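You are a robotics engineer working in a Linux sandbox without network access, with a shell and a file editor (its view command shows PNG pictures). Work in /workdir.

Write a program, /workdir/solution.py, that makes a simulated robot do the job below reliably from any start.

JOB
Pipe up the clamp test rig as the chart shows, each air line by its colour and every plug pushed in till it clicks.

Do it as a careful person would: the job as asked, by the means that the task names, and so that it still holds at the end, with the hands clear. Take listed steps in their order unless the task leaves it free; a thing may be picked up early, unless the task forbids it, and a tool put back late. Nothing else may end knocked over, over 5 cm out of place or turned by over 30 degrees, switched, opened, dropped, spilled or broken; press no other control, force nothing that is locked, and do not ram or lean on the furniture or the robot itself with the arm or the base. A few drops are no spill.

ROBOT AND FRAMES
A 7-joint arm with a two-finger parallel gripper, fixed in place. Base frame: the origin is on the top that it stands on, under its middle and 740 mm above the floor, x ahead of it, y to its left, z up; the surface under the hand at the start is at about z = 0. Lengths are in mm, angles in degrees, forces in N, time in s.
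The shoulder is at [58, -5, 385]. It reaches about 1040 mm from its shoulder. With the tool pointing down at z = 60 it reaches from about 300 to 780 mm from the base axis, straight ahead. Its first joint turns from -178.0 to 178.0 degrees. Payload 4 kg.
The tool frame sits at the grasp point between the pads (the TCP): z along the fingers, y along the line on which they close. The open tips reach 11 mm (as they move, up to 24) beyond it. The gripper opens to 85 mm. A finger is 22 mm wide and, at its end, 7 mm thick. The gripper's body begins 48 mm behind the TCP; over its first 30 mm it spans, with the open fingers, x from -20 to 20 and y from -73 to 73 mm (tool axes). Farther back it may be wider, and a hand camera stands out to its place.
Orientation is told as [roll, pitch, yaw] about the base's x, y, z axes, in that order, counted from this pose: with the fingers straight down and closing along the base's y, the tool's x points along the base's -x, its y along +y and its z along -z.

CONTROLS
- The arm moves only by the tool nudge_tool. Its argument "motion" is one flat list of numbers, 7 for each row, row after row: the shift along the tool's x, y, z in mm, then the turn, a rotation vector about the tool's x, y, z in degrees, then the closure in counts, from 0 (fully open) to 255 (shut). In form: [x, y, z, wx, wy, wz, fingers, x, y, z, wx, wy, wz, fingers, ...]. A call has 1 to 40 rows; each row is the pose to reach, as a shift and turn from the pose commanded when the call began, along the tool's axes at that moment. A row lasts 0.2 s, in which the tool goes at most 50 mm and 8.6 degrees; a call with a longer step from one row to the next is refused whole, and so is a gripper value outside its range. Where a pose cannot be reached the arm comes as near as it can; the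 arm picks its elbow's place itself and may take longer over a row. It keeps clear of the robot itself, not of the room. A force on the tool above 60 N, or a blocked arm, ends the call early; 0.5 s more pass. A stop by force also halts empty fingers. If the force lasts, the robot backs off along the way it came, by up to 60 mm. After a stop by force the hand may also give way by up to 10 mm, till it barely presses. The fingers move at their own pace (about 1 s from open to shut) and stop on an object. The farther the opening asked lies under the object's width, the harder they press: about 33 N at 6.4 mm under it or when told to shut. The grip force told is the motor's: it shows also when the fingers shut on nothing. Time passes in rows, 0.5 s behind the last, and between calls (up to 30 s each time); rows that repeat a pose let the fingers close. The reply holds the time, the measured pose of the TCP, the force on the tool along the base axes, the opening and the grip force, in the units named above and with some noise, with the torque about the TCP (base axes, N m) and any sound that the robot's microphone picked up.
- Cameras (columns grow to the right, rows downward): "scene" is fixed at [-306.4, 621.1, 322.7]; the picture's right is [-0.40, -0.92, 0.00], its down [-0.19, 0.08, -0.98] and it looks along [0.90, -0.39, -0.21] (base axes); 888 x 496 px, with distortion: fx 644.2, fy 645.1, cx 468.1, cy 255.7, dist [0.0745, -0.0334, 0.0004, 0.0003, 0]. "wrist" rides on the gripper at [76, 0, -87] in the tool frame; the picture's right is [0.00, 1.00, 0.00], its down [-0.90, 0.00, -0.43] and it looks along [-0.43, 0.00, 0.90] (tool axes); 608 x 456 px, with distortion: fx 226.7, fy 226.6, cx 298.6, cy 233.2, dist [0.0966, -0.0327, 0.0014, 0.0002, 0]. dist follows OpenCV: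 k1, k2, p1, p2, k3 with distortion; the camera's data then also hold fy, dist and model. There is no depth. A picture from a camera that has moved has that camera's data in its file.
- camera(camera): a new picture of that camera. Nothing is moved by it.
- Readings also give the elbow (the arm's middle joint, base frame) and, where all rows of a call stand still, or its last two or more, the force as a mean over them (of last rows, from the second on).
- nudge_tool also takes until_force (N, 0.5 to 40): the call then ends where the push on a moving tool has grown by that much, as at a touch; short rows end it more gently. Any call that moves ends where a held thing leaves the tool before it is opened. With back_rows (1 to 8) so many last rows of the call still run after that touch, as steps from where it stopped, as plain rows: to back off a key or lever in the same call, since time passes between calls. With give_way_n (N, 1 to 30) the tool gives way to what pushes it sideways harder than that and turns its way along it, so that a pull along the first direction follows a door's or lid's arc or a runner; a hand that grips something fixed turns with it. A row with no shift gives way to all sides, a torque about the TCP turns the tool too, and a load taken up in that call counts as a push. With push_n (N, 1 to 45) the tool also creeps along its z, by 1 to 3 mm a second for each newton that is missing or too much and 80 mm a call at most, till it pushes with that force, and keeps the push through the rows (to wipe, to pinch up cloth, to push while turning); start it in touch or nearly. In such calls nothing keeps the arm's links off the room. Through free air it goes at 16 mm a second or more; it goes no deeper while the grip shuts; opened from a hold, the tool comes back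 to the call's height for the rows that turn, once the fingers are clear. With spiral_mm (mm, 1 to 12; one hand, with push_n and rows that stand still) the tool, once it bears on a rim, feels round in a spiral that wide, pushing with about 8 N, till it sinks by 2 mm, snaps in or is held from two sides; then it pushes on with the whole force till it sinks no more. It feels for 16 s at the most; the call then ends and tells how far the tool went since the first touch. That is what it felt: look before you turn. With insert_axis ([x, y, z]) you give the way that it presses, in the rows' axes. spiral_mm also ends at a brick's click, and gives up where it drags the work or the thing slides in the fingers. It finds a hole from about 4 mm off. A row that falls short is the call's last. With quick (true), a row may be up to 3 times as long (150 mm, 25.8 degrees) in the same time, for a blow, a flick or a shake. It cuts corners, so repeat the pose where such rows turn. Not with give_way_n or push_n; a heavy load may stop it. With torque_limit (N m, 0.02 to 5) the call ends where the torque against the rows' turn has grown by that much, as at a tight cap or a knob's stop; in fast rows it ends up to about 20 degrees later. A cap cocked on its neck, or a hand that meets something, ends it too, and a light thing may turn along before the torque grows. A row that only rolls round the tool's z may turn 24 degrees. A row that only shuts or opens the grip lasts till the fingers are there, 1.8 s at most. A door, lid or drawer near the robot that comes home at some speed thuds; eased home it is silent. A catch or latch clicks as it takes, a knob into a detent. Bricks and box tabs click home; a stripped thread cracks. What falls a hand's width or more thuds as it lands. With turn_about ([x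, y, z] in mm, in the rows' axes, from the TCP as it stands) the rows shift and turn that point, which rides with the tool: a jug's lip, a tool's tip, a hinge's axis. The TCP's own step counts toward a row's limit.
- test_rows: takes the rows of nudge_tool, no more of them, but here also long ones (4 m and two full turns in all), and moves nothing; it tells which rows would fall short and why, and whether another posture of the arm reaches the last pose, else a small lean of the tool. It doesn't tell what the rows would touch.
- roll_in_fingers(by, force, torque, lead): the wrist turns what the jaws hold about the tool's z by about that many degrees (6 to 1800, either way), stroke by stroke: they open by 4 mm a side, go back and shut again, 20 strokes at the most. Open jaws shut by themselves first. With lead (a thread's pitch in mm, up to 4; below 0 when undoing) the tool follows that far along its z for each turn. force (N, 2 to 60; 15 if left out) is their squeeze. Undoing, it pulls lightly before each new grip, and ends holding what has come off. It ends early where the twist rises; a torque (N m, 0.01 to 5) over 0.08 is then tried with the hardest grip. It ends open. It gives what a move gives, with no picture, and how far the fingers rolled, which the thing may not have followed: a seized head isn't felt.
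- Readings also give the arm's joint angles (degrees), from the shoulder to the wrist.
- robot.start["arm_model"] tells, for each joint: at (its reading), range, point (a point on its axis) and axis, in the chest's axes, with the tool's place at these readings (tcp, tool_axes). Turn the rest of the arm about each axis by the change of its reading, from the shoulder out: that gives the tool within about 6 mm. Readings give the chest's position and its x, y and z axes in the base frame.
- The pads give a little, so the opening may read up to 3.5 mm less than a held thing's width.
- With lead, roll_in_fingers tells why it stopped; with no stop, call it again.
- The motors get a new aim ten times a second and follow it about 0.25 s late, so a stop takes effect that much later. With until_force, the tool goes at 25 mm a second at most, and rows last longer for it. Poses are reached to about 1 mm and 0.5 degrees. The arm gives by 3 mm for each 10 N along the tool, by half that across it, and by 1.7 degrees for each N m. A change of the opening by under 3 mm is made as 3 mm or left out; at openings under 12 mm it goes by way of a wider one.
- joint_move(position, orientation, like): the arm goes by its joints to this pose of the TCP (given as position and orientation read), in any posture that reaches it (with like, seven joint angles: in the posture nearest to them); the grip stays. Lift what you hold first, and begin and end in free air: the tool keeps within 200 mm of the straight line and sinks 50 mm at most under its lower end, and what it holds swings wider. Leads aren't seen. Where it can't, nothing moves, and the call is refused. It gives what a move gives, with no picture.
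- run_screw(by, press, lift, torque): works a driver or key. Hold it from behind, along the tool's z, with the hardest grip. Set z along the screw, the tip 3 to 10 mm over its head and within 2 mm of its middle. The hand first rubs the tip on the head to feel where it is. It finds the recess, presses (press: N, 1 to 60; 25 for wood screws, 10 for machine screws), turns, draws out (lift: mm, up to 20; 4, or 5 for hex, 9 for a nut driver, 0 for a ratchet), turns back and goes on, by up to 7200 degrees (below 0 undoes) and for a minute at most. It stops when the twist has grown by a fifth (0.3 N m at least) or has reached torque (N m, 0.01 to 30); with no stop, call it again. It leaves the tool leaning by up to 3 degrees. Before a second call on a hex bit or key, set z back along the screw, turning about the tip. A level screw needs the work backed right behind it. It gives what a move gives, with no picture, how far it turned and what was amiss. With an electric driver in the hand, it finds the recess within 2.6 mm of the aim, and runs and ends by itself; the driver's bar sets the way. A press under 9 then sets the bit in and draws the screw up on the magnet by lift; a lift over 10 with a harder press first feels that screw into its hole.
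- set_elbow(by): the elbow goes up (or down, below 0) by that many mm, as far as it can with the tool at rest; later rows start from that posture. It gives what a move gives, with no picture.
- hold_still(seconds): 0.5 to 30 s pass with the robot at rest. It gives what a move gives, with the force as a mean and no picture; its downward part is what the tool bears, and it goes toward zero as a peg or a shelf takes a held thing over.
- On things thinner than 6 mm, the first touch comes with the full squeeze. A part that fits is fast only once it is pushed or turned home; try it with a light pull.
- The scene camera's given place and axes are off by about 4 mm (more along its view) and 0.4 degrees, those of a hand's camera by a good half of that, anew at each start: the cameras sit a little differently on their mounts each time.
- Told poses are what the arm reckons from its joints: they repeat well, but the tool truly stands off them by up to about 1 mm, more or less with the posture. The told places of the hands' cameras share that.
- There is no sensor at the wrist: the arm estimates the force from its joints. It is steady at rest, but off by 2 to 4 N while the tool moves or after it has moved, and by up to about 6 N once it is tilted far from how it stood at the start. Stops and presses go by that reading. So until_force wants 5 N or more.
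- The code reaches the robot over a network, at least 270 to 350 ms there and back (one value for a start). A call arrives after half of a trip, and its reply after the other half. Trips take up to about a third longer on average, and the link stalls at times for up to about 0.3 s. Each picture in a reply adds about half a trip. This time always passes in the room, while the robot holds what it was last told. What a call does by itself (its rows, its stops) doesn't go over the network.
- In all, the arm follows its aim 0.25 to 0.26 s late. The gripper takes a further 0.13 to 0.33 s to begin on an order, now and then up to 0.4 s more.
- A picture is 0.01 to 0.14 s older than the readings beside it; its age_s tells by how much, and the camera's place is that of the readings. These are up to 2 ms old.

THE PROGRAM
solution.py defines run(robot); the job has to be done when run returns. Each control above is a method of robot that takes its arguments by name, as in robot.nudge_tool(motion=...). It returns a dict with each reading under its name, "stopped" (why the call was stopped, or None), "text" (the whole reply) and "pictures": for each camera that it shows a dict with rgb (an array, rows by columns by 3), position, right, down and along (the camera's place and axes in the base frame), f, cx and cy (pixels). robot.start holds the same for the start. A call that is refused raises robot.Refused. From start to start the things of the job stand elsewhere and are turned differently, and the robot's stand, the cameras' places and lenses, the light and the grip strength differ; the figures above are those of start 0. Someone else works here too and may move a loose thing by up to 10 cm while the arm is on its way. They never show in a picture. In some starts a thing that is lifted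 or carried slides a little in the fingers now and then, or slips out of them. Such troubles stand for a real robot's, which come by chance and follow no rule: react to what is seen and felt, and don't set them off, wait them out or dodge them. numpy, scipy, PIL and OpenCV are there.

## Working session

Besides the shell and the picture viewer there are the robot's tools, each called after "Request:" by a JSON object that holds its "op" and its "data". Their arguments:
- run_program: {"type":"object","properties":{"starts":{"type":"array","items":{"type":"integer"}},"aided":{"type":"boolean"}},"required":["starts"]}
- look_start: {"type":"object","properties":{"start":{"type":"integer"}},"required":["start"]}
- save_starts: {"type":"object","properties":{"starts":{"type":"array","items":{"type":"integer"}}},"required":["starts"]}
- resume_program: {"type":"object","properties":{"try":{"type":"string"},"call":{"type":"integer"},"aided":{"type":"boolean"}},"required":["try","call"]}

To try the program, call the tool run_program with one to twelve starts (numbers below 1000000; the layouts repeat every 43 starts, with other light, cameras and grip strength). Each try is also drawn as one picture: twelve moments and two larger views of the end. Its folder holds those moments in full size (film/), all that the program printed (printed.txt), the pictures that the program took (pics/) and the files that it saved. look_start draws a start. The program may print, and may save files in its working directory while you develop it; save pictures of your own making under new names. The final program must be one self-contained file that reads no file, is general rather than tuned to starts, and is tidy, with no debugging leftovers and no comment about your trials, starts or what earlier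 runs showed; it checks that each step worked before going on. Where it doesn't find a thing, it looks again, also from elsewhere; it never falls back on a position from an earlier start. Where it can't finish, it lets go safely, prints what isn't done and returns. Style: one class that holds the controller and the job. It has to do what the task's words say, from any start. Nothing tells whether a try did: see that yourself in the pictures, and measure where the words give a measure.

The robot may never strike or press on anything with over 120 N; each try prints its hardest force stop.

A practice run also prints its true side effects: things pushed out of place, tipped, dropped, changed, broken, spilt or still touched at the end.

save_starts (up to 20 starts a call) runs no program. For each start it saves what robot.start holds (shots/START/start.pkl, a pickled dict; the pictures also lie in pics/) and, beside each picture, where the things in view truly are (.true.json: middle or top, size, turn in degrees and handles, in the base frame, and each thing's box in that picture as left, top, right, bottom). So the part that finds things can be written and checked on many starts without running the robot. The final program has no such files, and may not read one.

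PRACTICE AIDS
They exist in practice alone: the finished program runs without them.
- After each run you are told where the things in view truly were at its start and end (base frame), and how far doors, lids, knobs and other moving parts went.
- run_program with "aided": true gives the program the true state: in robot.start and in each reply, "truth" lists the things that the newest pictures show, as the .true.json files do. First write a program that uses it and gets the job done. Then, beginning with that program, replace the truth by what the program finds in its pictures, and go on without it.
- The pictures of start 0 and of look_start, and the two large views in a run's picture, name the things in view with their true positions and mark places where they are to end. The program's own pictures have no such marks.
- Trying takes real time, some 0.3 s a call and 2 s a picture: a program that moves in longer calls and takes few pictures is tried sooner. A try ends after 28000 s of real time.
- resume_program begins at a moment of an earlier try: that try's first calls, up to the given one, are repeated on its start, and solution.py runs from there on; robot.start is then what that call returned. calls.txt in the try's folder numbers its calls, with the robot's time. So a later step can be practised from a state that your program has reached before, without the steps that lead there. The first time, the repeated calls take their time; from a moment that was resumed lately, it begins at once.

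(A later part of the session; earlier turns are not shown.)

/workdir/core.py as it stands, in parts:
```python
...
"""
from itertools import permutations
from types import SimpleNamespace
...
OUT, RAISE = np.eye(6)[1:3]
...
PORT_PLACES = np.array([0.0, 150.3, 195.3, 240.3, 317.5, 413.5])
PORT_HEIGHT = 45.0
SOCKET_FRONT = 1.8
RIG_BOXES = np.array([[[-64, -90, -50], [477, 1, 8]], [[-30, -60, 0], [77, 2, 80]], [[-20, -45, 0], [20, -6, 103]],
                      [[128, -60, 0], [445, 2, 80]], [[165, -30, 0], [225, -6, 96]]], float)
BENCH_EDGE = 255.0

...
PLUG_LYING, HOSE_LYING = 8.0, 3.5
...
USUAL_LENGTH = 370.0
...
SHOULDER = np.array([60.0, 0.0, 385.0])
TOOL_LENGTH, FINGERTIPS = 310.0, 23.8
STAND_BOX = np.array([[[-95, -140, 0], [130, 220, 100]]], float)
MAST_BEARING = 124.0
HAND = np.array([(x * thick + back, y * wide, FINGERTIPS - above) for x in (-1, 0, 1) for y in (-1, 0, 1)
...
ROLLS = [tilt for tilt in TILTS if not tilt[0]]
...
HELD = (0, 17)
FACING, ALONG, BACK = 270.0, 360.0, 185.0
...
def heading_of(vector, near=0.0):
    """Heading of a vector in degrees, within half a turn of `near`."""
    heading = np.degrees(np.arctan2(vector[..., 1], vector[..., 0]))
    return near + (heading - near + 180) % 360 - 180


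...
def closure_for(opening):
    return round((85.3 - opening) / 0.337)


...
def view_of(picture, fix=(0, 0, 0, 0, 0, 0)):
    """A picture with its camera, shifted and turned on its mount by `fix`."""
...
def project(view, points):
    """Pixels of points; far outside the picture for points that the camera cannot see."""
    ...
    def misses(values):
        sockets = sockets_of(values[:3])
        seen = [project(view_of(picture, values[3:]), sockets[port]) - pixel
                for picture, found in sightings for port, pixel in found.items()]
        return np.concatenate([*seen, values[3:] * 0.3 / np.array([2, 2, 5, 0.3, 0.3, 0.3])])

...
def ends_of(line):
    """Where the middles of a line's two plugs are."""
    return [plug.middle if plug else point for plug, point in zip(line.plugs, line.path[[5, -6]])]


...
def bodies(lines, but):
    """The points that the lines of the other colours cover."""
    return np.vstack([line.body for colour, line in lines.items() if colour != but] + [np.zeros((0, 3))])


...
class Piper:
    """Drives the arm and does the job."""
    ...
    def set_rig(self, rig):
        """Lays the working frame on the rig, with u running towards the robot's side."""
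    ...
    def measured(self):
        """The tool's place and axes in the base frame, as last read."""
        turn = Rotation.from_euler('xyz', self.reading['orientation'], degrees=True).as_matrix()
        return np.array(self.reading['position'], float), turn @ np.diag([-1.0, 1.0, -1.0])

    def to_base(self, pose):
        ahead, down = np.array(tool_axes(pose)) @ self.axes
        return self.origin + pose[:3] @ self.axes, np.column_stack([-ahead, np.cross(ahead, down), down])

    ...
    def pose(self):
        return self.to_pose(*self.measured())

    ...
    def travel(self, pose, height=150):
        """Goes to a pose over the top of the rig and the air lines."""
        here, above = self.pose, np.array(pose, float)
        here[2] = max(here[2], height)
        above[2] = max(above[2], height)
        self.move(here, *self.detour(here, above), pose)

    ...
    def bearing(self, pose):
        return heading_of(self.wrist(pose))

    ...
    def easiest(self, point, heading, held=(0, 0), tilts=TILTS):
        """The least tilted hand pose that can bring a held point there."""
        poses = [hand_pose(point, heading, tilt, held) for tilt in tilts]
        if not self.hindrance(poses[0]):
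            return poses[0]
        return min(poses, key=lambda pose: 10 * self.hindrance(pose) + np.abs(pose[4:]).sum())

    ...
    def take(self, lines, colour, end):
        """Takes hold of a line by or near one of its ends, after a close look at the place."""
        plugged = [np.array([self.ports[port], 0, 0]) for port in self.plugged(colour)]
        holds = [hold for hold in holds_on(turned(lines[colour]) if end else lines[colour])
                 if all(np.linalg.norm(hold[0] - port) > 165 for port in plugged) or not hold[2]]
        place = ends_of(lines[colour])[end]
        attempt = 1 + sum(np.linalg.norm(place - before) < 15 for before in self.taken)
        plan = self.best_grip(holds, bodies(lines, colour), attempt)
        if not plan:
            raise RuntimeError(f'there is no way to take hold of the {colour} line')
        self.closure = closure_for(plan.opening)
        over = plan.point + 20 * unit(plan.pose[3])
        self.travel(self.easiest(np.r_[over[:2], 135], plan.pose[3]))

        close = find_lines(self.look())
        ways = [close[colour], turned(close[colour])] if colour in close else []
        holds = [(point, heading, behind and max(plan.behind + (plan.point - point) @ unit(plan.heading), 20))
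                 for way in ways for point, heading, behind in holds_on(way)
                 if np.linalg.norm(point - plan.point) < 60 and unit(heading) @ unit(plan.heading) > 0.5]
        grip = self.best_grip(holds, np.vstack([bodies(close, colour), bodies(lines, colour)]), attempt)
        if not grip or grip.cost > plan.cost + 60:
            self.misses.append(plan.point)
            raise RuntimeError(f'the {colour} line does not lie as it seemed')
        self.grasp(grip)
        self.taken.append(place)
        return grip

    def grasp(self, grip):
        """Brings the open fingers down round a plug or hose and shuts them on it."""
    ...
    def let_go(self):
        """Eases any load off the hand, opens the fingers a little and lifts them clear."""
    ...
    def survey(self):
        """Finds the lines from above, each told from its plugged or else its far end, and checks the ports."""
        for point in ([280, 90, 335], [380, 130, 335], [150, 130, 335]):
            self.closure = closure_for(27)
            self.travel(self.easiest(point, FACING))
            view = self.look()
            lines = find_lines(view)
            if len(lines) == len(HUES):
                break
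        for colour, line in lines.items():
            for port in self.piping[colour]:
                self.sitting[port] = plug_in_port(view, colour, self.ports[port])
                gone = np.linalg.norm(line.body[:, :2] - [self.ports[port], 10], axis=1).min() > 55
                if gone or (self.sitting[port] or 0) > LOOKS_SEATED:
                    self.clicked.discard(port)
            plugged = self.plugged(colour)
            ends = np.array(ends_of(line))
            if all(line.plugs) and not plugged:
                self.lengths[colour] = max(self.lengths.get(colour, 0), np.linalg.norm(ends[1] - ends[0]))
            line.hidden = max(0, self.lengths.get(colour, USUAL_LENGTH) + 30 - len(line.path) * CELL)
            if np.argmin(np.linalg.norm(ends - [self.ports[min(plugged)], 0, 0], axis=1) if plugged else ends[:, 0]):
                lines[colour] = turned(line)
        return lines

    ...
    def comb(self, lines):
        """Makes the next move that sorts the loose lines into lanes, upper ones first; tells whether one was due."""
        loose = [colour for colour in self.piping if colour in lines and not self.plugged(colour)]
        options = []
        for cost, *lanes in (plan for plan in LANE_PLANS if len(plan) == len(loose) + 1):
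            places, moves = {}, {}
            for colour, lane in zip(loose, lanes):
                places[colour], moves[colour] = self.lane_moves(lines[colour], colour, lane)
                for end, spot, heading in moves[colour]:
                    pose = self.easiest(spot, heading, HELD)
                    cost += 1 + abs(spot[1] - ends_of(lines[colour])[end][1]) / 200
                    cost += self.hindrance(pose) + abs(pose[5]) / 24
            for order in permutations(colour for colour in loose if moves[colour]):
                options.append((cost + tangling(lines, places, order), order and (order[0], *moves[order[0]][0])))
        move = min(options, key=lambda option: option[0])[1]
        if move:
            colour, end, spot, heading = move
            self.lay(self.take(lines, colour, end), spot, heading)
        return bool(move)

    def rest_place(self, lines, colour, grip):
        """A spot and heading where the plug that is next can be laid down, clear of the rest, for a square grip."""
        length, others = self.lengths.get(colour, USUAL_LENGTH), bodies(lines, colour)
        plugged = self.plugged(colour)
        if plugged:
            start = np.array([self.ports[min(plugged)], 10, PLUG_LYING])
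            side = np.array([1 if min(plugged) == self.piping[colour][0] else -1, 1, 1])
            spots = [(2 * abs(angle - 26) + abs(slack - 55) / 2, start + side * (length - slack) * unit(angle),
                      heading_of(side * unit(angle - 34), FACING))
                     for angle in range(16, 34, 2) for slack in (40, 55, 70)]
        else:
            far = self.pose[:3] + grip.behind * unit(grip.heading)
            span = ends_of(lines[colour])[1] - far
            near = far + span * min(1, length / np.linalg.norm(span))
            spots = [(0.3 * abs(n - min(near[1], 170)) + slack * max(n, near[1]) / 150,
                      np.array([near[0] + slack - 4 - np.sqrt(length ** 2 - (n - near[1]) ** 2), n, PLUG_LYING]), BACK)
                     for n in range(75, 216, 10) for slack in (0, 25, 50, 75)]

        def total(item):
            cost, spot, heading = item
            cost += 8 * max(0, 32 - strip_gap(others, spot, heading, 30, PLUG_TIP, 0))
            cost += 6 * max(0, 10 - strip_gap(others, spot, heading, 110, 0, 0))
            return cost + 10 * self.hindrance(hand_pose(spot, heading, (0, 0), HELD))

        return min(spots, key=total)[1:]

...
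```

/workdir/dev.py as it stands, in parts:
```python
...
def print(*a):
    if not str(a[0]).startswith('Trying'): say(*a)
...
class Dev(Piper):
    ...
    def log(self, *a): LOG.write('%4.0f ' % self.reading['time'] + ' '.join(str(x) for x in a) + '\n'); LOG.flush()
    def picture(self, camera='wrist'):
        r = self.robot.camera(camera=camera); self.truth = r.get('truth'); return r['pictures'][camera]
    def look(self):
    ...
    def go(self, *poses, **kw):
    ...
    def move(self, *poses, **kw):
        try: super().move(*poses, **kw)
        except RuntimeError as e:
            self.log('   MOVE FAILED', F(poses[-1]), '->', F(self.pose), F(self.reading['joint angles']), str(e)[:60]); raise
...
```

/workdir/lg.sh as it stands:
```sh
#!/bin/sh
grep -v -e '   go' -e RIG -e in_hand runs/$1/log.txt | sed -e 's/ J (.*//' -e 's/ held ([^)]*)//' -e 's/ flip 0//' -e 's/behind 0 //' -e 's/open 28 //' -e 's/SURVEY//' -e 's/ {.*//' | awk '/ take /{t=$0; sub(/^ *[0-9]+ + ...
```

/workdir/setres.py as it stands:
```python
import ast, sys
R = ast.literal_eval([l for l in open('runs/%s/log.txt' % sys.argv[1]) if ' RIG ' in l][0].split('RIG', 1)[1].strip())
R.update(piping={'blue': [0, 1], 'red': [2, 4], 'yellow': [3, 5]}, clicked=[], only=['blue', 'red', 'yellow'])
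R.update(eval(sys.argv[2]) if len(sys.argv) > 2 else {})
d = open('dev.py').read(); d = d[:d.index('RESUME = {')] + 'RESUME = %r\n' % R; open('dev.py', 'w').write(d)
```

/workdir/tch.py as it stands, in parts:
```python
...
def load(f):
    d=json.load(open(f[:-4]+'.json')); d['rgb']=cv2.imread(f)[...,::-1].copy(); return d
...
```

```bash
cd /workdir; cp core.py solution.py; ./lg.sh 026_start38 | sed -e 's/ | y.*//' | head -36; echo; ./lg.sh 026_start41 | sed -e 's/ | y.*//' | head -14
```

```text
  28 PIPING
  31 #0 b (-9 63 181) (346 63 360) | r (108 46 178) (464 30 358)
        take blue 1 (346 67 28 360 0 -10) ROUGH w 16.8 -> lay (401 120) 360
  64 #1 b (49 71 196) (400 120 1) | r (109 46 178) (464 29 357)
  75    MAST 69 (490 29 130 358 -12 -0) (106 36 27 130 -15 16 -67)
  84  TROUBLE the fingers came down on something
 100 #2 b (48 71 195) (400 120 1) | r (108 46 178) (464 29 357)
 109    MAST 75 (490 32 130 358 -12 0) (104 35 25 130 -8 15 -74)
 120  TROUBLE the fingers came down on something
 134 #3 b (49 71 196) (401 120 1) | r (108 46 178) (464 29 357)
 149  TROUBLE the fingers came down on something
 153    MAST 93 (492 29 139 358 -12 0) (98 33 16 130 9 17 -91)
 154    MAST 93 (492 29 150 358 -12 0) (98 31 17 129 9 20 -91)
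 161 #4 b (48 71 195) (400 120 1) | r (108 46 179) (464 29 357)
 171    MAST 89 (490 29 130 358 -12 0) (100 35 19 130 3 15 -85)
 180  TROUBLE the fingers came down on something
 185    MAST 85 (492 29 138 358 -12 0) (101 33 20 130 5 16 -87)
 193 #5 b (48 71 195) (400 120 1) | r (108 46 178) (464 29 357)
 203    MAST 90 (491 29 130 358 -12 0) (99 35 18 130 6 15 -88)
 213  TROUBLE the fingers came down on something
 226 #6 b (48 71 195) (401 120 1) | r (108 46 178) (464 29 357)
 244  TROUBLE the fingers came down on something
 259 #7 b (49 71 195) (401 120 1) | r (109 46 178) (465 29 357)
 268    MAST 89 (490 30 130 358 -12 0) (100 35 19 130 2 15 -84)
 276  TROUBLE the fingers came down on something
 288 #8 b (49 70 196) (401 120 1) | r (109 46 179) (464 29 357)
 298    MAST 90 (491 28 129 358 -12 0) (99 35 18 130 7 15 -89)
 309  TROUBLE the fingers came down on something
 325 #9 b (48 71 195) (400 120 1) | r (108 46 178) (464 29 357)
 337    MAST 69 (490 32 129 358 -12 1) (106 36 28 130 -17 16 -65)
 349  TROUBLE the fingers came down on something
 362 #10 b (49 71 195) (401 120 1) | r (109 46 179) (464 29 357)
 378  TROUBLE the fingers came down on something
 390 #11 b (49 71 196) (400 120 1) | r (108 46 178) (464 29 357)
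 399    MAST 94 (491 29 130 358 -12 -0) (98 34 17 130 9 16 -91)
 409  TROUBLE the fingers came down on something

  27 PIPING
  30 #0 b (-79 90 181) (277 95 2) | r (189 31 182) (545 36 1)
        take yellow 1 (407 174 25 367 0 0) square w 17.7 -> lay (647 212) 360
  66 #1 b (-79 90 182) (278 95 1) | r (189 31 182) (545 36 0)
        take blue 1 (277 96 25 361 0 0) square w 17.3 -> lay (371 120) 360
  92 #2 b (16 98 187) (372 119 1) | r (189 31 182) (545 36 1)
  98  TROUBLE the red line does not lie as it seemed
 107 #3 b (16 98 187) (371 119 1) | r (189 31 182) (545 35 1)
 119  TROUBLE the fingers came down on something
 130 #4 b (16 98 187) (371 120 1) | r (189 31 182) (545 36 1)
        TROUBLE there is no way to take hold of the red line 135 #5 b (16 99 187) (371 120 1) | r (189 31 182) (545 36 1)
        TROUBLE there is no way to take hold of the red line 141 #6 b (16 98 186) (372 119 1) | r (189 31 182) (545 35 1)
 152    MOVE FAILED (469 29 48 188 -12 0) -> (468 29 48 188 -12 0) (42 50 -13 138 16 -0 105) stopped in row 3: the force on the tool passed its limit at 
 152  TROUBLE stopped in row 3: the force on the tool passed its limit at 60 N (the readings are from after the stop); the commanded pose is now the measured one
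```

```bash
cd /workdir; sed -n '/ 64 SURVEY#1/,/ 100 SURVEY#2/p' runs/026_start38/log.txt | grep -v -e SURVEY -e MAST | cut -c1-150; python - <<'EOF'
import json, glob, ast, numpy as np, cv2
from core import *
run = '026_start38'
R = ast.literal_eval([l for l in open('runs/%s/log.txt' % run) if ' RIG ' in l][0].split('RIG', 1)[1].strip())
O, A, fix, bench = map(np.array, (R['O'], R['A'], R['fix'], R['bench']))
fs = sorted(glob.glob('runs/%s/pics/*_wrist.json' % run))
ims = []
for k in (1, 3, 11):
    f = fs[k]; p = json.load(open(f)); p['rgb'] = cv2.imread(f[:-5] + '.png')[..., ::-1]
    v = view_of(p, fix); v.place, v.axes = A @ (v.place - O), v.axes @ A.T
    print(f, v.place.round())
    c = project(v, [455, -20, 40]); S = 4
    x0, y0 = int(np.clip(c[0] - 60, 0, 608 - 120)), int(np.clip(c[1] - 60, 0, 456 - 120))
    im = cv2.resize(np.ascontiguousarray(v.rgb[y0:y0 + 120, x0:x0 + 120]), None, fx=S, fy=S, interpolation=cv2.INTER_CUBIC)
    im = np.clip(im * 1.7, 0, 255).astype(np.uint8)
    for b in list(RIG_BOXES[[0, 3]]):
        cs = np.array([[b[i, 0], b[j, 1], max(b[k, 2], 0)] for i in (0, 1) for j in (0, 1) for k in (0, 1)])
        for i in range(8):
            for j in range(i):
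                if bin(i ^ j).count('1') == 1:
                    q = (project(v, np.linspace(cs[i], cs[j], 60)) - [x0, y0] + 0.5) * S
                    q = q[np.abs(q).max(1) < 3000]
                    if len(q) > 1: cv2.polylines(im, [q.astype(np.int32)], False, (255, 0, 255), 1)
    ims.append(im)
cv2.imwrite('view/end.png', np.hstack(ims)[..., ::-1])
EOF
```

```text
  71    go ELBOW (85 31 14 126 -18 25 -53) -> (85 31 14 126 -18 25 -53) dt 1.1 dpose (-0.2 0.2 0.3 -0.1 0.1 -0.0) 
  73    go ELBOW (83 33 13 127 -19 22 -52) -> (83 33 13 127 -19 22 -52) dt 1.1 dpose (0.1 0.1 0.4 0.0 -0.1 0.1) 
  77    go ELBOW (106 36 27 130 -15 16 -67) -> (101 35 20 130 1 15 -83) dt 1.7 dpose (0.6 -0.5 -0.4 0.0 -0.1 -0.0) 
  83    go ELBOW (94 49 16 130 -1 1 -81) -> (85 48 3 129 84 9 -165) dt 4.2 dpose (-0.1 0.2 0.5 0.0 0.0 0.2) 
  84    go (468.8 29.9 26.5 357.6 -12.0 0.0) {'until_force': 10} -> (473.8 25.8 41.6 357.7 -11.8 -0.5) F (2 -2 7) w 28.1  stopped in row 3: the force 
  84  TROUBLE the fingers came down on something
  92    go ELBOW (52 29 -32 124 45 33 -99) -> (57 28 -25 125 40 31 -94) dt 1.4 dpose (0.4 -0.1 -0.2 0.2 0.0 0.1) 
  95    go ELBOW (39 27 -38 118 33 38 -61) -> (46 25 -28 118 26 36 -54) dt 1.4 dpose (0.0 0.1 -0.1 0.0 -0.1 -0.0) 
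 100    go ELBOW (26 35 -46 82 26 74 16) -> (46 28 -11 83 5 69 33) dt 2.2 dpose (-0.0 -0.1 0.2 0.1 -0.0 -0.0) 
runs/026_start38/pics/005_wrist.json [205. 190. 264.]
runs/026_start38/pics/010_wrist.json [106. 147. 195.]
runs/026_start38/pics/048_wrist.json [280. 164. 420.]
```

View /workdir/view/end.png

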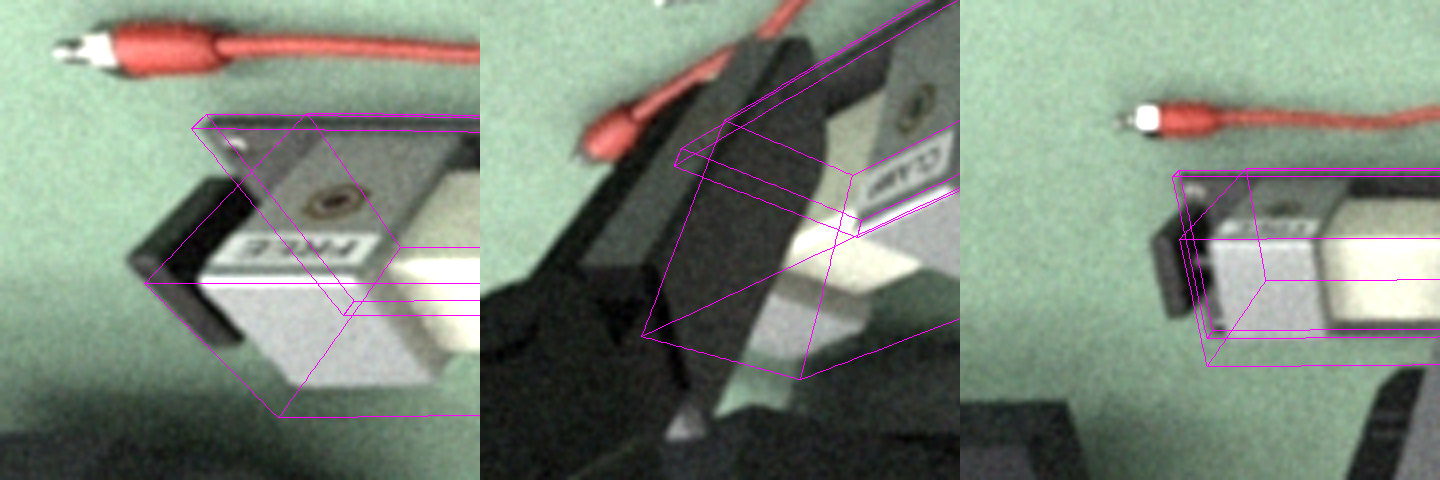

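```bash
cd /workdir; python - <<'EOF'
import json, glob, ast, numpy as np, cv2
from core import *
run = '026_start38'
R = ast.literal_eval([l for l in open('runs/%s/log.txt' % run) if ' RIG ' in l][0].split('RIG', 1)[1].strip())
O, A, fix, bench = map(np.array, (R['O'], R['A'], R['fix'], R['bench']))
fs = sorted(glob.glob('runs/%s/pics/*_wrist.json' % run))
V = []
for k in (1, 11):
    f = fs[k]; p = json.load(open(f)); p['rgb'] = cv2.imread(f[:-5] + '.png')[..., ::-1]
    v = view_of(p, fix); v.place, v.axes = A @ (v.place - O), v.axes @ A.T
    c = project(v, [455, -20, 40]); V.append((v, np.array([int(np.clip(c[0] - 60, 0, 488)), int(np.clip(c[1] - 60, 0, 336))])))
for name, px in dict(pad_top_front_outer=[(129, 259), (191, 240)], block_top_front_outer=[(200, 280), (252, 238)], pad_top_back_outer=[(222, 345), (208, 319)]).items():
    fit = optimize.least_squares(lambda x: np.concatenate([project(v, x) - (np.array(q) / 4 - 0.5 + o) for (v, o), q in zip(V, px)]), [450, -10, 60])
    print(name, fit.x.round(1), fit.fun.round(1))
EOF
./lg.sh 026_start38 | grep -v MAST | sed -e 's/ | y.*//' | awk '$1>560 || /take/' | grep -v "came down" | tail -n +2 | awk '{k=$0; sub(/^ *[0-9]+ #[0-9]+/,"",k); print}' | head -50 | cut -c1-140
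```

```text
pad_top_front_outer [465.9  -6.2  62.2] [ 0.1  0.2 -0.2 -0.3]
block_top_front_outer [433.1   1.   77.5] [-0.1 -0.1  0.1  0.2]
pad_top_back_outer [467.9 -48.4  58.7] [-0.1 -0.1  0.1  0.2]
 586 #17 b (48 70 196) (401 120 1) | r (108 45 179) (464 29 356)
 618 #18 b (49 71 196) (401 120 1) | r (109 46 178) (464 30 358)
        take blue 0 (48 72 25 195 0 0) square w 17.7 650  PLUG blue 0 True CLICK
 653 #19 b (-27 5 269) (265 170 359) | r (108 46 179) (464 29 357)
        take blue 1 (265 171 25 359 0 0) ROUGH w 17.7 -> lay (270 142) 352
 680 #20 b (-27 5 268) (269 138 352) | r (108 46 178) (464 29 357)
        take blue 1 (269 140 25 352 0 0) square w 17.7 709  PLUG blue 1 True CLICK
 712 #21 b (-27 5 268) (138 5 270) | r<b (108 46 177) (464 29 358)
 742 #22 b (-26 5 269) (139 5 270) | r<b (107 46 178) (464 29 358)
 770 #23 b (-26 5 269) (138 5 270) | r<b (107 46 178) (464 29 357)
 800 #24 b (-27 6 269) (138 5 270) | r<b (107 46 179) (464 29 357)
 832 #25 b (-27 5 269) (139 4 270) | r<b (107 46 178) (465 29 357)
 863 #26 b (-26 5 269) (139 5 270) | r<b (108 46 179) (464 29 357)
 892 #27 b (-27 5 268) (139 5 270) | r<b (108 46 179) (464 29 357)
 924 #28 b (-27 5 269) (139 5 270) | r<b (107 46 179) (464 29 357)
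 955 #29 b (-26 5 269) (139 5 270) | r<b (107 46 178) (464 29 358)
 988 #30 b (-27 5 268) (138 4 270) | r<b (107 45 179) (464 29 357)
1018 #31 b (-27 6 269) (138 5 270) | r<b (107 46 178) (464 29 357)
1050 #32 b (-27 5 268) (139 5 270) | r<b (108 46 177) (464 29 357)
1084 #33 b (-27 5 269) (139 4 270) | r<b (107 46 178) (464 29 357)
1114 #34 b (-26 5 269) (139 5 270) | r<b (108 46 178) (464 29 357)
1144 #35 b (-26 5 269) (138 5 270) | r<b (108 46 178) (464 29 357)
1178 #36 b (-27 6 269) (138 5 269) | r<b (107 46 178) (464 29 357)
1214 #37 b (-26 5 269) (138 5 270) | r<b (107 46 178) (464 29 357)
1244 #38 b (-27 5 269) (139 5 270) | r<b (107 46 178) (464 29 357)
1272 #39 b (-27 5 269) (139 5 270) | r<b (108 46 178) (464 29 357)
        take red 0 (108 50 28 177 0 10) ROUGH w 17.1 -> lay (191 125) 185
1296    MOVE FAILED (191 125 42 185 0 0) -> (188 122 42 185 1 1) (31 66 -32 78 42 48 98) the hand fell short of its aim
1296  TROUBLE the hand fell short of its aim
1305    MOVE FAILED (280 90 335 270 0 0) -> (189 77 149 211 7 1) (31 51 -31 86 38 54 72) stopped in row 8: the arm was blocked; the commande
1310 #40 b (-26 6 265) (102 64 224) | r<b x(151 124) (503 25 337)
        take blue 1 (101 64 25 224 0 0) square w 16.81344  PLUG blue 1 True CLICK
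1347 #41 b (-26 6 266) (138 5 270) | r (173 123 168) (503 25 338)
        take red 0 (195 119 25 172 0 0) behind 26 open 15 ROUGH w 4.9 -> lay (220 75) 185
1374 #42 b (-26 6 266) (138 5 269) | r (211 74 182) (560 17 344)
        take red 0 (210 75 25 181 0 0) square w 17.71404  PLUG red 2 True CLICK
1406 #43 b (-26 6 266) (139 5 269) | r (188 4 270) (463 123 346)
        take red 1 (464 124 25 346 0 0) square w 17.71441  PLUG red 4 True CLICK
1444 #44 b (-26 6 266) (139 5 269) | r (188 5 271) (322 3 271)
        take yellow 1 (231 194 25 370 0 0) square w 17.7 -> lay (647 205) 360
1483 #45 b (-26 6 266) (139 5 269) | r (188 5 270) (322 4 271)
        take yellow 0 (289 186 25 188 0 0) behind 29 open 15 ROUGH w 4.9 -> lay (255 205) 185
1508 #46 b (-26 7 265) (139 5 270) | r (188 4 271) (322 4 271)
        take yellow 0 (256 206 25 182 0 0) square w 17.71539  PLUG yellow 3 True CLICK
1542 #47 b (-26 6 267) (138 5 269) | r<y (188 5 270) (322 4 270)
        take yellow 1 (522 212 25 367 0 0) square w 17.71581  PLUG yellow 5 True CLICK
1586 #48 b (-26 6 266) (138 5 269) | r<y (188 5 270) (322 4 271)
1586 END 6 mast 69 1
1586 TRUE blue [('(1.0 13.5 45.0)', -91, 90), ('(151.0 12.2 45.0)', 91, 90)]
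1586 TRUE red [('(196.0 12.1 45.0)', -90, 90), ('(318.0 11.9 45.0)', 91, 90)]
```

```bash
cd /workdir; python - <<'EOF'
s = open('core.py').read()
def rep(a, b):
    global s
    assert s.count(a) == 1, a
    s = s.replace(a, b)
rep("""                      [[128, -60, 0], [445, 2, 80]], [[165, -30, 0], [225, -6, 96]]], float)
""", """                      [[128, -60, 0], [445, 2, 80]], [[165, -30, 0], [225, -6, 96]], [[430, -52, 0], [470, -4, 66]]],
                     float)
""")
rep("""TOOL_LENGTH, FINGERTIPS = 310.0, 23.8
""", """TOOL_LENGTH, FINGERTIPS = 310.0, 23.8
TOOL_AT_ZERO = np.diag([-1.0, 1.0, -1.0])
""")
rep("turn @ np.diag([-1.0, 1.0, -1.0])", "turn @ TOOL_AT_ZERO")
rep("""    def picture(self, camera='wrist'):
""", '''    def rise_to(self, pose):
        """Goes to a pose high above the bench; by the joints, if the wrist has flipped over on the way."""
        try:
            self.travel(pose)
        finally:
            if abs(self.reading['joint angles'][4]) > 90:
                self.aim, here = self.measured(), self.pose
                self.go(np.r_[here[:2], pose[2], here[3:]])
                place, turn = self.to_base(pose)
                orientation = Rotation.from_matrix(turn @ TOOL_AT_ZERO).as_euler('xyz', degrees=True)
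                self.reading = self.robot.joint_move(position=place.tolist(), orientation=orientation.tolist(),
                                                     like=[float(self.bearing(pose)), 25, 0, 90, 0, 65, 0])
                self.aim = self.measured()
                self.move(pose)

    def picture(self, camera='wrist'):
''')
rep("            self.travel(self.easiest(point, FACING))\n", "            self.rise_to(self.easiest(point, FACING))\n")
rep("""        if not plan:
            raise""", """        if not plan:
            self.misses.append(place)
            raise""")
rep("""            colour, end, spot, heading = move
""", """            colour, end, spot, heading = move
            if len(self.misses) % 4 > 1:
                end = 1 - end
                spot, heading = self.swing_place(lines, colour, end)
""")
rep('''    def rest_place(self, lines, colour, grip):
''', '''    def swing_place(self, lines, colour, end):
        """A spot and heading for one end of a loose line that draw its other end out of a tight place."""
        pivot, length = ends_of(lines[colour])[1 - end], self.lengths.get(colour, USUAL_LENGTH)
        spots = []
        for n, pull in product(range(105, 206, 10), (0, 30, 60)):
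            reach = np.sqrt(length ** 2 - (n - pivot[1]) ** 2) + pull
            spots.append((0.3 * abs(n - 160) - pull, np.array([pivot[0] + (reach if end else -reach), n, PLUG_LYING]),
                          ALONG if end else BACK))
        return self.clearest(spots, bodies(lines, colour))

    def rest_place(self, lines, colour, grip):
''')
rep("""        length, others = self.lengths.get(colour, USUAL_LENGTH), bodies(lines, colour)
        plugged = self.plugged(colour)
""", """        length, plugged = self.lengths.get(colour, USUAL_LENGTH), self.plugged(colour)
""")
rep('''for slack in (0, 25, 50, 75)]

        def total(item):
''', '''for slack in (0, 25, 50, 75)]
        return self.clearest(spots, bodies(lines, colour))

    def clearest(self, spots, others):
        """Of these (cost, spot, heading) for a plug, the best spot and heading that the other lines leave free."""
        def total(item):
''')
rep("from itertools import permutations", "from itertools import permutations, product")
open('core.py', 'w').write(s)
print(max(len(l) for l in s.splitlines()))
EOF
python setres.py 026_start30 "dict(steps=3)"; cat core.py dev.py > solution.py; grep "SURVEY#4[0-8]" runs/026_start38/log.txt | sed 's/.*{/{/'; tail -2 runs/025_start38/calls.txt; tail -1 runs/025_start35/calls.txt
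```

```text
120
{0: 20.0}
{0: 20.25, 1: 19.25}
{0: 20.0, 1: 19.0}
{0: 20.5, 1: 19.5, 2: 19.0}
{0: 20.0, 1: 19.0, 2: 19.0, 4: 18.0}
{0: 20.25, 1: 19.75, 2: 19.5, 4: 18.0}
{0: 20.5, 1: 19.5, 2: 19.25, 4: 18.5}
{0: 20.0, 1: 19.25, 2: 19.75, 4: 18.75, 3: 19.25}
{0: 20.5, 1: 19.5, 2: 20.0, 4: 18.5, 3: 19.75, 5: 19.0}
965 1622.9 s set_elbow
966 1623.3 s camera
261 455.5 s camera
```

Request:
{"op": "resume_program", "data": {"try": "025_start30", "call": 83, "aided": true}}

```text
start 30: the program ran to its end; ended at 279 s after 59 calls; force stops 0; side effects: none; picture: runs/029_start30/film.png
truly, at the start (base frame, mm): blue air line middle [596.0, -243.0, 4.0]; blue air plug middle [738.0, -365.0, 8.0], turned -131.0 degrees; blue air plug middle [455.0, -121.0, 8.0], turned -132.0 degrees; red air line middle [495.0, -71.0, 4.0]; red air plug middle [660.0, -159.0, 8.0], turned -118.0 degrees; red air plug middle [330.0, 17.0, 8.0], turned -119.0 degrees; yellow air line middle [540.0, -174.0, 10.0]; yellow air plug middle [644.0, -347.0, 8.0], turned 30.0 degrees; yellow air plug middle [413.0, -18.0, 8.0], turned -136.0 degrees
truly, at the end (base frame, mm): blue air line middle [617.0, -185.0, 35.0]; blue air plug middle [598.0, -300.0, 45.0], turned 135.0 degrees; blue air plug middle [492.0, -194.0, 45.0], turned -46.0 degrees; red air line middle [450.0, 93.0, 4.0]; red air plug middle [577.0, -44.0, 8.0], turned -139.0 degrees; red air plug middle [314.0, 222.0, 8.0], turned -132.0 degrees; yellow air line middle [440.0, 172.0, 9.0]; yellow air plug middle [573.0, 20.0, 8.0], turned 40.0 degrees; yellow air plug middle [290.0, 307.0, 8.0], turned -130.0 degrees; piping chart middle [264.0, -357.0, 133.0], turned 136.0 degrees
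CRASH
```

Request:
{"op": "run_program", "data": {"starts": [38,41,81,84,124,127], "aided": true}}

```text
start 38: the program ran to its end; ended at 464 s after 270 calls; force stops 0; side effects: none; picture: runs/030_start38/film.png
truly, at the start (base frame, mm): blue air line middle [468.0, 363.0, 4.0]; blue air plug middle [655.0, 362.0, 8.0], turned -90.0 degrees; blue air plug middle [281.0, 362.0, 8.0], turned -90.0 degrees; red air line middle [350.0, 337.0, 4.0]; red air plug middle [536.0, 346.0, 8.0], turned -87.0 degrees; red air plug middle [163.0, 329.0, 8.0], turned -87.0 degrees; yellow air line middle [594.0, 460.0, 4.0]; yellow air plug middle [794.0, 429.0, 8.0], turned -99.0 degrees; yellow air plug middle [394.0, 492.0, 8.0], turned -99.0 degrees
truly, at the end (base frame, mm): blue air line middle [566.0, 406.0, 36.0]; blue air plug middle [635.0, 310.0, 45.0], turned 180.0 degrees; blue air plug middle [485.0, 310.0, 45.0], turned -2.0 degrees; red air line middle [385.0, 407.0, 33.0]; red air plug middle [440.0, 310.0, 45.0], turned 180.0 degrees; red air plug middle [318.0, 310.0, 45.0], turned 0.0 degrees; yellow air line middle [315.0, 411.0, 35.0]; yellow air plug middle [395.0, 310.0, 45.0], turned 179.0 degrees; yellow air plug middle [222.0, 310.0, 45.0], turned -2.0 degrees; piping chart middle [534.0, 67.0, 133.0], turned -174.0 degrees
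All six plugs have clicked in.

start 41: the program ran to its end; ended at 490 s after 280 calls; force stops 0; side effects: none; picture: runs/030_start41/film.png
truly, at the start (base frame, mm): blue air line middle [536.0, 292.0, 4.0]; blue air plug middle [723.0, 289.0, 8.0], turned -91.0 degrees; blue air plug middle [349.0, 295.0, 8.0], turned -91.0 degrees; red air line middle [268.0, 233.0, 4.0]; red air plug middle [455.0, 230.0, 8.0], turned -91.0 degrees; red air plug middle [81.0, 235.0, 8.0], turned -91.0 degrees; yellow air line middle [421.0, 351.0, 4.0]; yellow air plug middle [621.0, 328.0, 8.0], turned -97.0 degrees; yellow air plug middle [220.0, 374.0, 8.0], turned -97.0 degrees; piping chart middle [430.0, -106.0, 133.0], turned 174.0 degrees
truly, at the end (base frame, mm): blue air line middle [567.0, 305.0, 33.0]; blue air plug middle [635.0, 210.0, 45.0], turned 180.0 degrees; blue air plug middle [485.0, 210.0, 45.0], turned 2.0 degrees; red air line middle [376.0, 307.0, 37.0]; red air plug middle [440.0, 210.0, 45.0], turned 0.0 degrees; red air plug middle [318.0, 210.0, 45.0], turned 0.0 degrees; yellow air line middle [315.0, 311.0, 34.0]; yellow air plug middle [395.0, 210.0, 45.0], turned -178.0 degrees; yellow air plug middle [222.0, 210.0, 45.0], turned -1.0 degrees
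All six plugs have clicked in.

start 81: the program ran to its end; ended at 572 s after 316 calls; force stops 0; side effects: none; picture: runs/030_start81/film.png
truly, at the start (base frame, mm): blue air line middle [468.0, 363.0, 4.0]; blue air plug middle [655.0, 362.0, 8.0], turned -90.0 degrees; blue air plug middle [281.0, 362.0, 8.0], turned -90.0 degrees; red air line middle [350.0, 337.0, 4.0]; red air plug middle [536.0, 346.0, 8.0], turned -87.0 degrees; red air plug middle [163.0, 329.0, 8.0], turned -87.0 degrees; yellow air line middle [594.0, 460.0, 4.0]; yellow air plug middle [794.0, 429.0, 8.0], turned -99.0 degrees; yellow air plug middle [394.0, 492.0, 8.0], turned -99.0 degrees; piping chart middle [534.0, 67.0, 133.0], turned -174.0 degrees
truly, at the end (base frame, mm): blue air line middle [566.0, 406.0, 35.0]; blue air plug middle [635.0, 310.0, 45.0], turned -179.0 degrees; blue air plug middle [485.0, 310.0, 45.0], turned -26.0 degrees; red air line middle [385.0, 407.0, 32.0]; red air plug middle [440.0, 310.0, 45.0], turned -179.0 degrees; red air plug middle [318.0, 310.0, 45.0], turned 0.0 degrees; yellow air line middle [314.0, 411.0, 35.0]; yellow air plug middle [395.0, 310.0, 45.0], turned 179.0 degrees; yellow air plug middle [222.0, 310.0, 45.0], turned -1.0 degrees; piping chart middle [534.0, 67.0, 133.0], turned -174.0 degrees
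All six plugs have clicked in.

start 84: the program ran to its end; ended at 425 s after 238 calls; force stops 0; side effects: none; picture: runs/030_start84/film.png
truly, at the start (base frame, mm): blue air line middle [536.0, 292.0, 4.0]; blue air plug middle [723.0, 289.0, 8.0], turned -91.0 degrees; blue air plug middle [349.0, 295.0, 8.0], turned -91.0 degrees; red air line middle [268.0, 233.0, 4.0]; red air plug middle [455.0, 230.0, 8.0], turned -91.0 degrees; red air plug middle [81.0, 235.0, 8.0], turned -91.0 degrees; yellow air line middle [421.0, 351.0, 4.0]; yellow air plug middle [621.0, 328.0, 8.0], turned -97.0 degrees; yellow air plug middle [220.0, 374.0, 8.0], turned -97.0 degrees
truly, at the end (base frame, mm): blue air line middle [568.0, 305.0, 33.0]; blue air plug middle [635.0, 210.0, 45.0], turned -179.0 degrees; blue air plug middle [485.0, 210.0, 45.0], turned 1.0 degrees; red air line middle [375.0, 308.0, 35.0]; red air plug middle [440.0, 210.0, 45.0], turned 180.0 degrees; red air plug middle [318.0, 210.0, 45.0], turned -180.0 degrees; yellow air line middle [315.0, 312.0, 37.0]; yellow air plug middle [395.0, 210.0, 45.0], turned 179.0 degrees; yellow air plug middle [222.0, 210.0, 45.0], turned -3.0 degrees
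All six plugs have clicked in.

start 124: the program ran to its end; ended at 513 s after 296 calls; force stops 0; side effects: none; picture: runs/030_start124/film.png
truly, at the start (base frame, mm): blue air line middle [468.0, 363.0, 4.0]; blue air plug middle [655.0, 362.0, 8.0], turned -90.0 degrees; blue air plug middle [281.0, 362.0, 8.0], turned -90.0 degrees; red air line middle [350.0, 337.0, 4.0]; red air plug middle [536.0, 346.0, 8.0], turned -87.0 degrees; red air plug middle [163.0, 329.0, 8.0], turned -87.0 degrees; yellow air line middle [594.0, 460.0, 4.0]; yellow air plug middle [794.0, 429.0, 8.0], turned -99.0 degrees; yellow air plug middle [394.0, 492.0, 8.0], turned -99.0 degrees
truly, at the end (base frame, mm): blue air line middle [567.0, 406.0, 36.0]; blue air plug middle [635.0, 310.0, 45.0], turned 180.0 degrees; blue air plug middle [485.0, 310.0, 45.0], turned -4.0 degrees; red air line middle [385.0, 407.0, 33.0]; red air plug middle [440.0, 310.0, 45.0], turned 179.0 degrees; red air plug middle [318.0, 310.0, 45.0], turned -1.0 degrees; yellow air line middle [315.0, 411.0, 35.0]; yellow air plug middle [395.0, 310.0, 45.0], turned 179.0 degrees; yellow air plug middle [222.0, 310.0, 45.0], turned -1.0 degrees; piping chart middle [534.0, 67.0, 133.0], turned -174.0 degrees
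All six plugs have clicked in.

start 127: the program ran to its end; ended at 459 s after 249 calls; force stops 0; side effects: none; picture: runs/030_start127/film.png
truly, at the start (base frame, mm): blue air line middle [536.0, 292.0, 4.0]; blue air plug middle [723.0, 289.0, 8.0], turned -91.0 degrees; blue air plug middle [349.0, 295.0, 8.0], turned -91.0 degrees; red air line middle [268.0, 233.0, 4.0]; red air plug middle [455.0, 230.0, 8.0], turned -91.0 degrees; red air plug middle [81.0, 235.0, 8.0], turned -91.0 degrees; yellow air line middle [421.0, 351.0, 4.0]; yellow air plug middle [621.0, 328.0, 8.0], turned -97.0 degrees; yellow air plug middle [220.0, 374.0, 8.0], turned -97.0 degrees; piping chart middle [430.0, -106.0, 133.0], turned 174.0 degrees
truly, at the end (base frame, mm): blue air line middle [567.0, 305.0, 34.0]; blue air plug middle [635.0, 210.0, 45.0], turned -179.0 degrees; blue air plug middle [485.0, 210.0, 45.0], turned 0.0 degrees; red air line middle [385.0, 307.0, 31.0]; red air plug middle [440.0, 210.0, 45.0], turned -180.0 degrees; red air plug middle [318.0, 210.0, 45.0], turned 0.0 degrees; yellow air line middle [315.0, 311.0, 34.0]; yellow air plug middle [395.0, 210.0, 45.0], turned -179.0 degrees; yellow air plug middle [222.0, 210.0, 45.0], turned -2.0 degrees
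All six plugs have clicked in.
```

```bash
cd /workdir; cp core.py solution.py; ./lg.sh 029_start30 | head -8;  for r in 38 41; do echo; ./lg.sh 030_start$r | grep -v MAST | sed -e 's/ | y.*//' | head -24; done
```

```text
 179 #0 b (14 86 179) (370 77 360) | r (210 160 186) (566 180 1) | y (252 221 187) (637 223 354)
        take red 0 (210 161 25 186 0 0) square w 17.7 -> lay (205 180) 185
 207 #1 b (14 86 179) (370 77 360) | r (205 179 184) (561 180 358) | y (252 221 186) (637 223 354)
        take blue 0 (13 86 25 178 0 0) square w 17.7 237  PLUG blue 0 True CLICK
 240 #2 b (-28 5 268) (265 158 354) | r (205 179 184) (561 180 358) | y (252 221 186) (638 223 355)
        take blue 1 (265 159 25 354 0 0) open 22 square w 17.7 272  PLUG blue 1 True CLICK
 277 #3 b (-28 5 269) (138 5 270) | r (205 179 184) (561 180 359) | y (252 221 186) (638 223 354)
 277 CRASH Traceback (most recent call last):

  28 PIPING
  31 #0 b (-9 63 181) (346 63 359) | r (109 46 178) (464 30 357)
        take blue 1 (346 68 28 360 0 -10) ROUGH w 16.8 -> lay (400 120) 360
  64 #1 b (49 71 195) (401 120 1) | r (108 46 178) (464 29 357)
        take red 1 (465 40 31 358 0 -24) ROUGH w 15.1 -> lay (567 76) 360
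  99 #2 b (48 71 195) (401 120 1) | r (109 46 185) (465 78 1)
        take red 1 (465 79 25 362 0 0) square w 17.7 -> lay (567 76) 360
 135 #3 b (49 71 195) (401 120 1) | r (211 62 185) (568 75 360)
        take yellow 1 (233 192 25 370 0 0) square w 17.7 -> lay (646 212) 360
 173 #4 b (49 71 195) (401 120 1) | r (211 62 185) (567 75 360)
        take yellow 0 (261 190 25 186 0 0) square w 17.7 -> lay (257 212) 185
 200 #5 b (48 71 195) (401 120 1) | r (211 62 186) (568 74 360)
        take blue 0 (47 72 25 194 0 0) square w 17.7 234  PLUG blue 0 True CLICK
 237 #6 b (-26 5 269) (265 171 360) | r (211 62 185) (568 74 360)
        take blue 1 (264 172 25 359 0 0) square w 17.7 266  PLUG blue 1 True CLICK
 269 #7 b (-26 5 269) (138 5 269) | r (211 62 186) (567 75 0)
        take red 0 (210 66 28 184 0 10) ROUGH w 16.8 -> lay (205 75) 185
 298 #8 b (-27 5 269) (138 5 270) | r (206 75 186) (562 77 357)
        take red 0 (205 75 25 185 0 0) square w 17.7 328  PLUG red 2 True CLICK
 330 #9 b (-26 6 269) (138 5 270) | r (188 5 269) (460 156 354)
        take red 1 (461 157 25 353 0 0) square w 17.7 363  PLUG red 4 True NOCLICK
 366 #10 b (-27 5 269) (138 5 269) | r (188 5 270) (322 9 270)
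 382  AGAIN 4 True
 385 #11 b (-27 5 269) (138 5 270) | r (188 5 270) (322 4 271)

  27 PIPING
  30 #0 b (-78 90 182) (277 95 2) | r (188 31 182) (545 36 1)
        take yellow 1 (407 175 25 367 0 0) square w 17.7 -> lay (647 212) 360
  67 #1 b (-79 90 182) (277 95 1) | r (189 31 182) (545 36 1)
        take blue 1 (277 96 25 362 0 0) square w 17.7 -> lay (371 120) 360
  95 #2 b (17 98 187) (372 119 1) | r (189 31 182) (545 36 1)
        TROUBLE there is no way to take hold of the red line 100 #3 b (17 98 187) (372 119 0) | r (189 31 182) (545 36 1)
        TROUBLE there is no way to take hold of the red line 106 #4 b (16 98 187) (372 119 0) | r (189 31 182) (545 36 1)
 119  TROUBLE the fingers did not close on the line
 129 #5 b (16 98 187) (372 119 0) | r (189 23 186) (544 36 0)
        take red 0 (198 37 33 184 22 24) ROUGH w 16.0 -> lay (160 185) 185
 155 #6 b (16 98 187) (371 119 1) | r (187 76 182) (540 36 353)
        take red 1 (346 69 25 341 0 0) behind 211 open 15 ROUGH w 5.5 -> lay (567 76) 360
 182 #7 b (16 98 187) (371 119 0) | r (195 72 180) (551 55 352)
        take red 1 (473 62 25 359 0 0) behind 91 open 15 ROUGH w 5.1 -> lay (567 76) 360
 218 #8 b (16 98 187) (372 119 1) | r (198 56 185) (555 74 4)
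        take red 0 (197 60 28 185 0 10) ROUGH w 17.3 -> lay (193 76) 185
 247 #9 b (16 98 187) (371 119 360) | r (193 75 186) (549 74 354)
        take yellow 0 (263 171 25 190 0 0) square w 17.3 -> lay (255 212) 185
 273 #10 b (16 98 187) (371 119 0) | r (193 75 186) (549 74 354)
        take blue 0 (15 98 25 187 0 0) square w 17.7 302  PLUG blue 0 True CLICK
 305 #11 b (-27 4 268) (264 173 359) | r (193 75 186) (550 74 354)
        take blue 1 (264 174 25 360 0 0) square w 17.7 336  PLUG blue 1 True CLICK
 339 #12 b (-27 5 269) (138 5 270) | r (193 75 186) (549 75 354)
```

```bash
cd /workdir; cat > dev5.py <<'EOF'


def F(x, d=0): return '(' + ' '.join('%.*f' % (d, v) for v in np.ravel(x)) + ')'
def run(robot):
    p = Piper(robot)
    O = np.array([635.3, 199.3, 0]); A = np.array([[-1., 0, 0], [0, 1, 0], [0, 0, 1]])
    mid = O + A[0] * PORT_PLACES[-1] / 2 + A[1] * SOCKET_FRONT
    p.set_rig(np.r_[mid[:2], heading_of(A[1]) + 90])
    def where(port):
        t = robot.camera(camera='wrist')['truth']
        c = [p.axes @ (np.array(x['centre']) - p.origin) for x in t if 'plug' in x['name']]
        return F(min(c, key=lambda q: abs(q[0] - p.ports[port])), 1)
    for port in (3, 5):
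        point = np.array([p.ports[port], 18, PORT_HEIGHT])
        grip = SimpleNamespace(pose=p.easiest(point, FACING, HELD, ROLLS), point=point, heading=FACING, held=HELD, behind=0, opening=26, flipped=0, square=False)
        p.closure = closure_for(26); p.travel(grip.pose + 105 * RAISE); before = where(port)
        p.grasp(grip); n0 = p.pose[1]
        st = p.go(p.pose + 30 * OUT, step=3, until_force=15)
        print(port, 'before', before, 'hand moved %.1f' % (p.pose[1] - n0), 'F', F(p.axes @ p.reading['ft_force']), 'stopped', bool(st), 'under pull', where(port))
        p.let_go(); print('  after', where(port))
EOF
cat core.py dev5.py > solution.py
```

```text
(no output)
```

Request:
{"op": "resume_program", "data": {"try": "025_start35", "call": 261, "aided": true}}

```text
start 35: the program ran to its end; ended at 490 s after 23 calls; force stops 0; side effects: none; picture: runs/031_start35/film.png
truly, at the start (base frame, mm): blue air line middle [429.0, 262.0, 4.0]; blue air plug middle [616.0, 266.0, 8.0], turned -89.0 degrees; blue air plug middle [242.0, 258.0, 8.0], turned -89.0 degrees; red air line middle [361.0, 283.0, 6.0]; red air plug middle [544.0, 244.0, 8.0], turned -108.0 degrees; red air plug middle [178.0, 322.0, 8.0], turned -102.0 degrees; yellow air line middle [420.0, 392.0, 4.0]; yellow air plug middle [621.0, 414.0, 8.0], turned -84.0 degrees; yellow air plug middle [219.0, 370.0, 8.0], turned -84.0 degrees; piping chart middle [484.0, -83.0, 133.0], turned 178.0 degrees
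truly, at the end (base frame, mm): blue air line middle [567.0, 306.0, 34.0]; blue air plug middle [635.0, 210.0, 45.0], turned 180.0 degrees; blue air plug middle [485.0, 210.0, 45.0], turned 4.0 degrees; red air line middle [387.0, 304.0, 24.0]; red air plug middle [440.0, 210.0, 45.0], turned -180.0 degrees; red air plug middle [318.0, 210.0, 45.0], turned 0.0 degrees; yellow air line middle [324.0, 324.0, 7.0]; yellow air plug middle [519.0, 313.0, 8.0], turned -106.0 degrees; yellow air plug middle [133.0, 268.0, 8.0], turned -64.0 degrees; piping chart middle [484.0, -83.0, 133.0], turned 178.0 degrees; vee wheel middle [-200.0, 245.0, 50.0], turned 180.0 degrees
3 before (240.3 11.7 44.0) hand moved 29.7 F (3 -1 -1) stopped False under pull (240.3 41.7 44.0)
  after (195.3 10.7 45.0)
5 before (413.3 10.7 45.0) hand moved 29.6 F (3 0 0) stopped False under pull (413.3 40.7 45.0)
  after (502.3 68.7 8.0)
```

```bash
cd /workdir; cp core.py solution.py; cp core.py core_v5.py
```

```text
(no output)
```

```bash
cd /workdir; python - <<'EOF'
d = open('dev5.py').read()
a = d.index("        st = p.go(p.pose + 30"); 
d = d[:a] + """        base = p.pose; out = []
        for k in range(1, 17):
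            p.go(base + 0.6 * k * OUT, hold=2); out.append('%.1f:%.0f%s' % (p.pose[1] - n0, (p.axes @ p.reading['ft_force'])[1], p.reading.get('heard') or ''))
            if k % 4 == 0: out.append(where(port))
        print(port, 'before', before, ' '.join(out))
        p.snapped = False; out = []
        for k in range(15, -10, -1):
            p.go(base + 0.6 * k * OUT, hold=2); out.append('%.1f:%.0f%s' % (p.pose[1] - n0, (p.axes @ p.reading['ft_force'])[1], p.reading.get('heard') or ''))
            if k % 4 == 0: out.append(where(port))
        print('  push', ' '.join(out))
        p.let_go(); print('  after', where(port))
"""
open('dev5.py', 'w').write(d)
EOF
cat core.py dev5.py > solution.py
```

```text
(no output)
```

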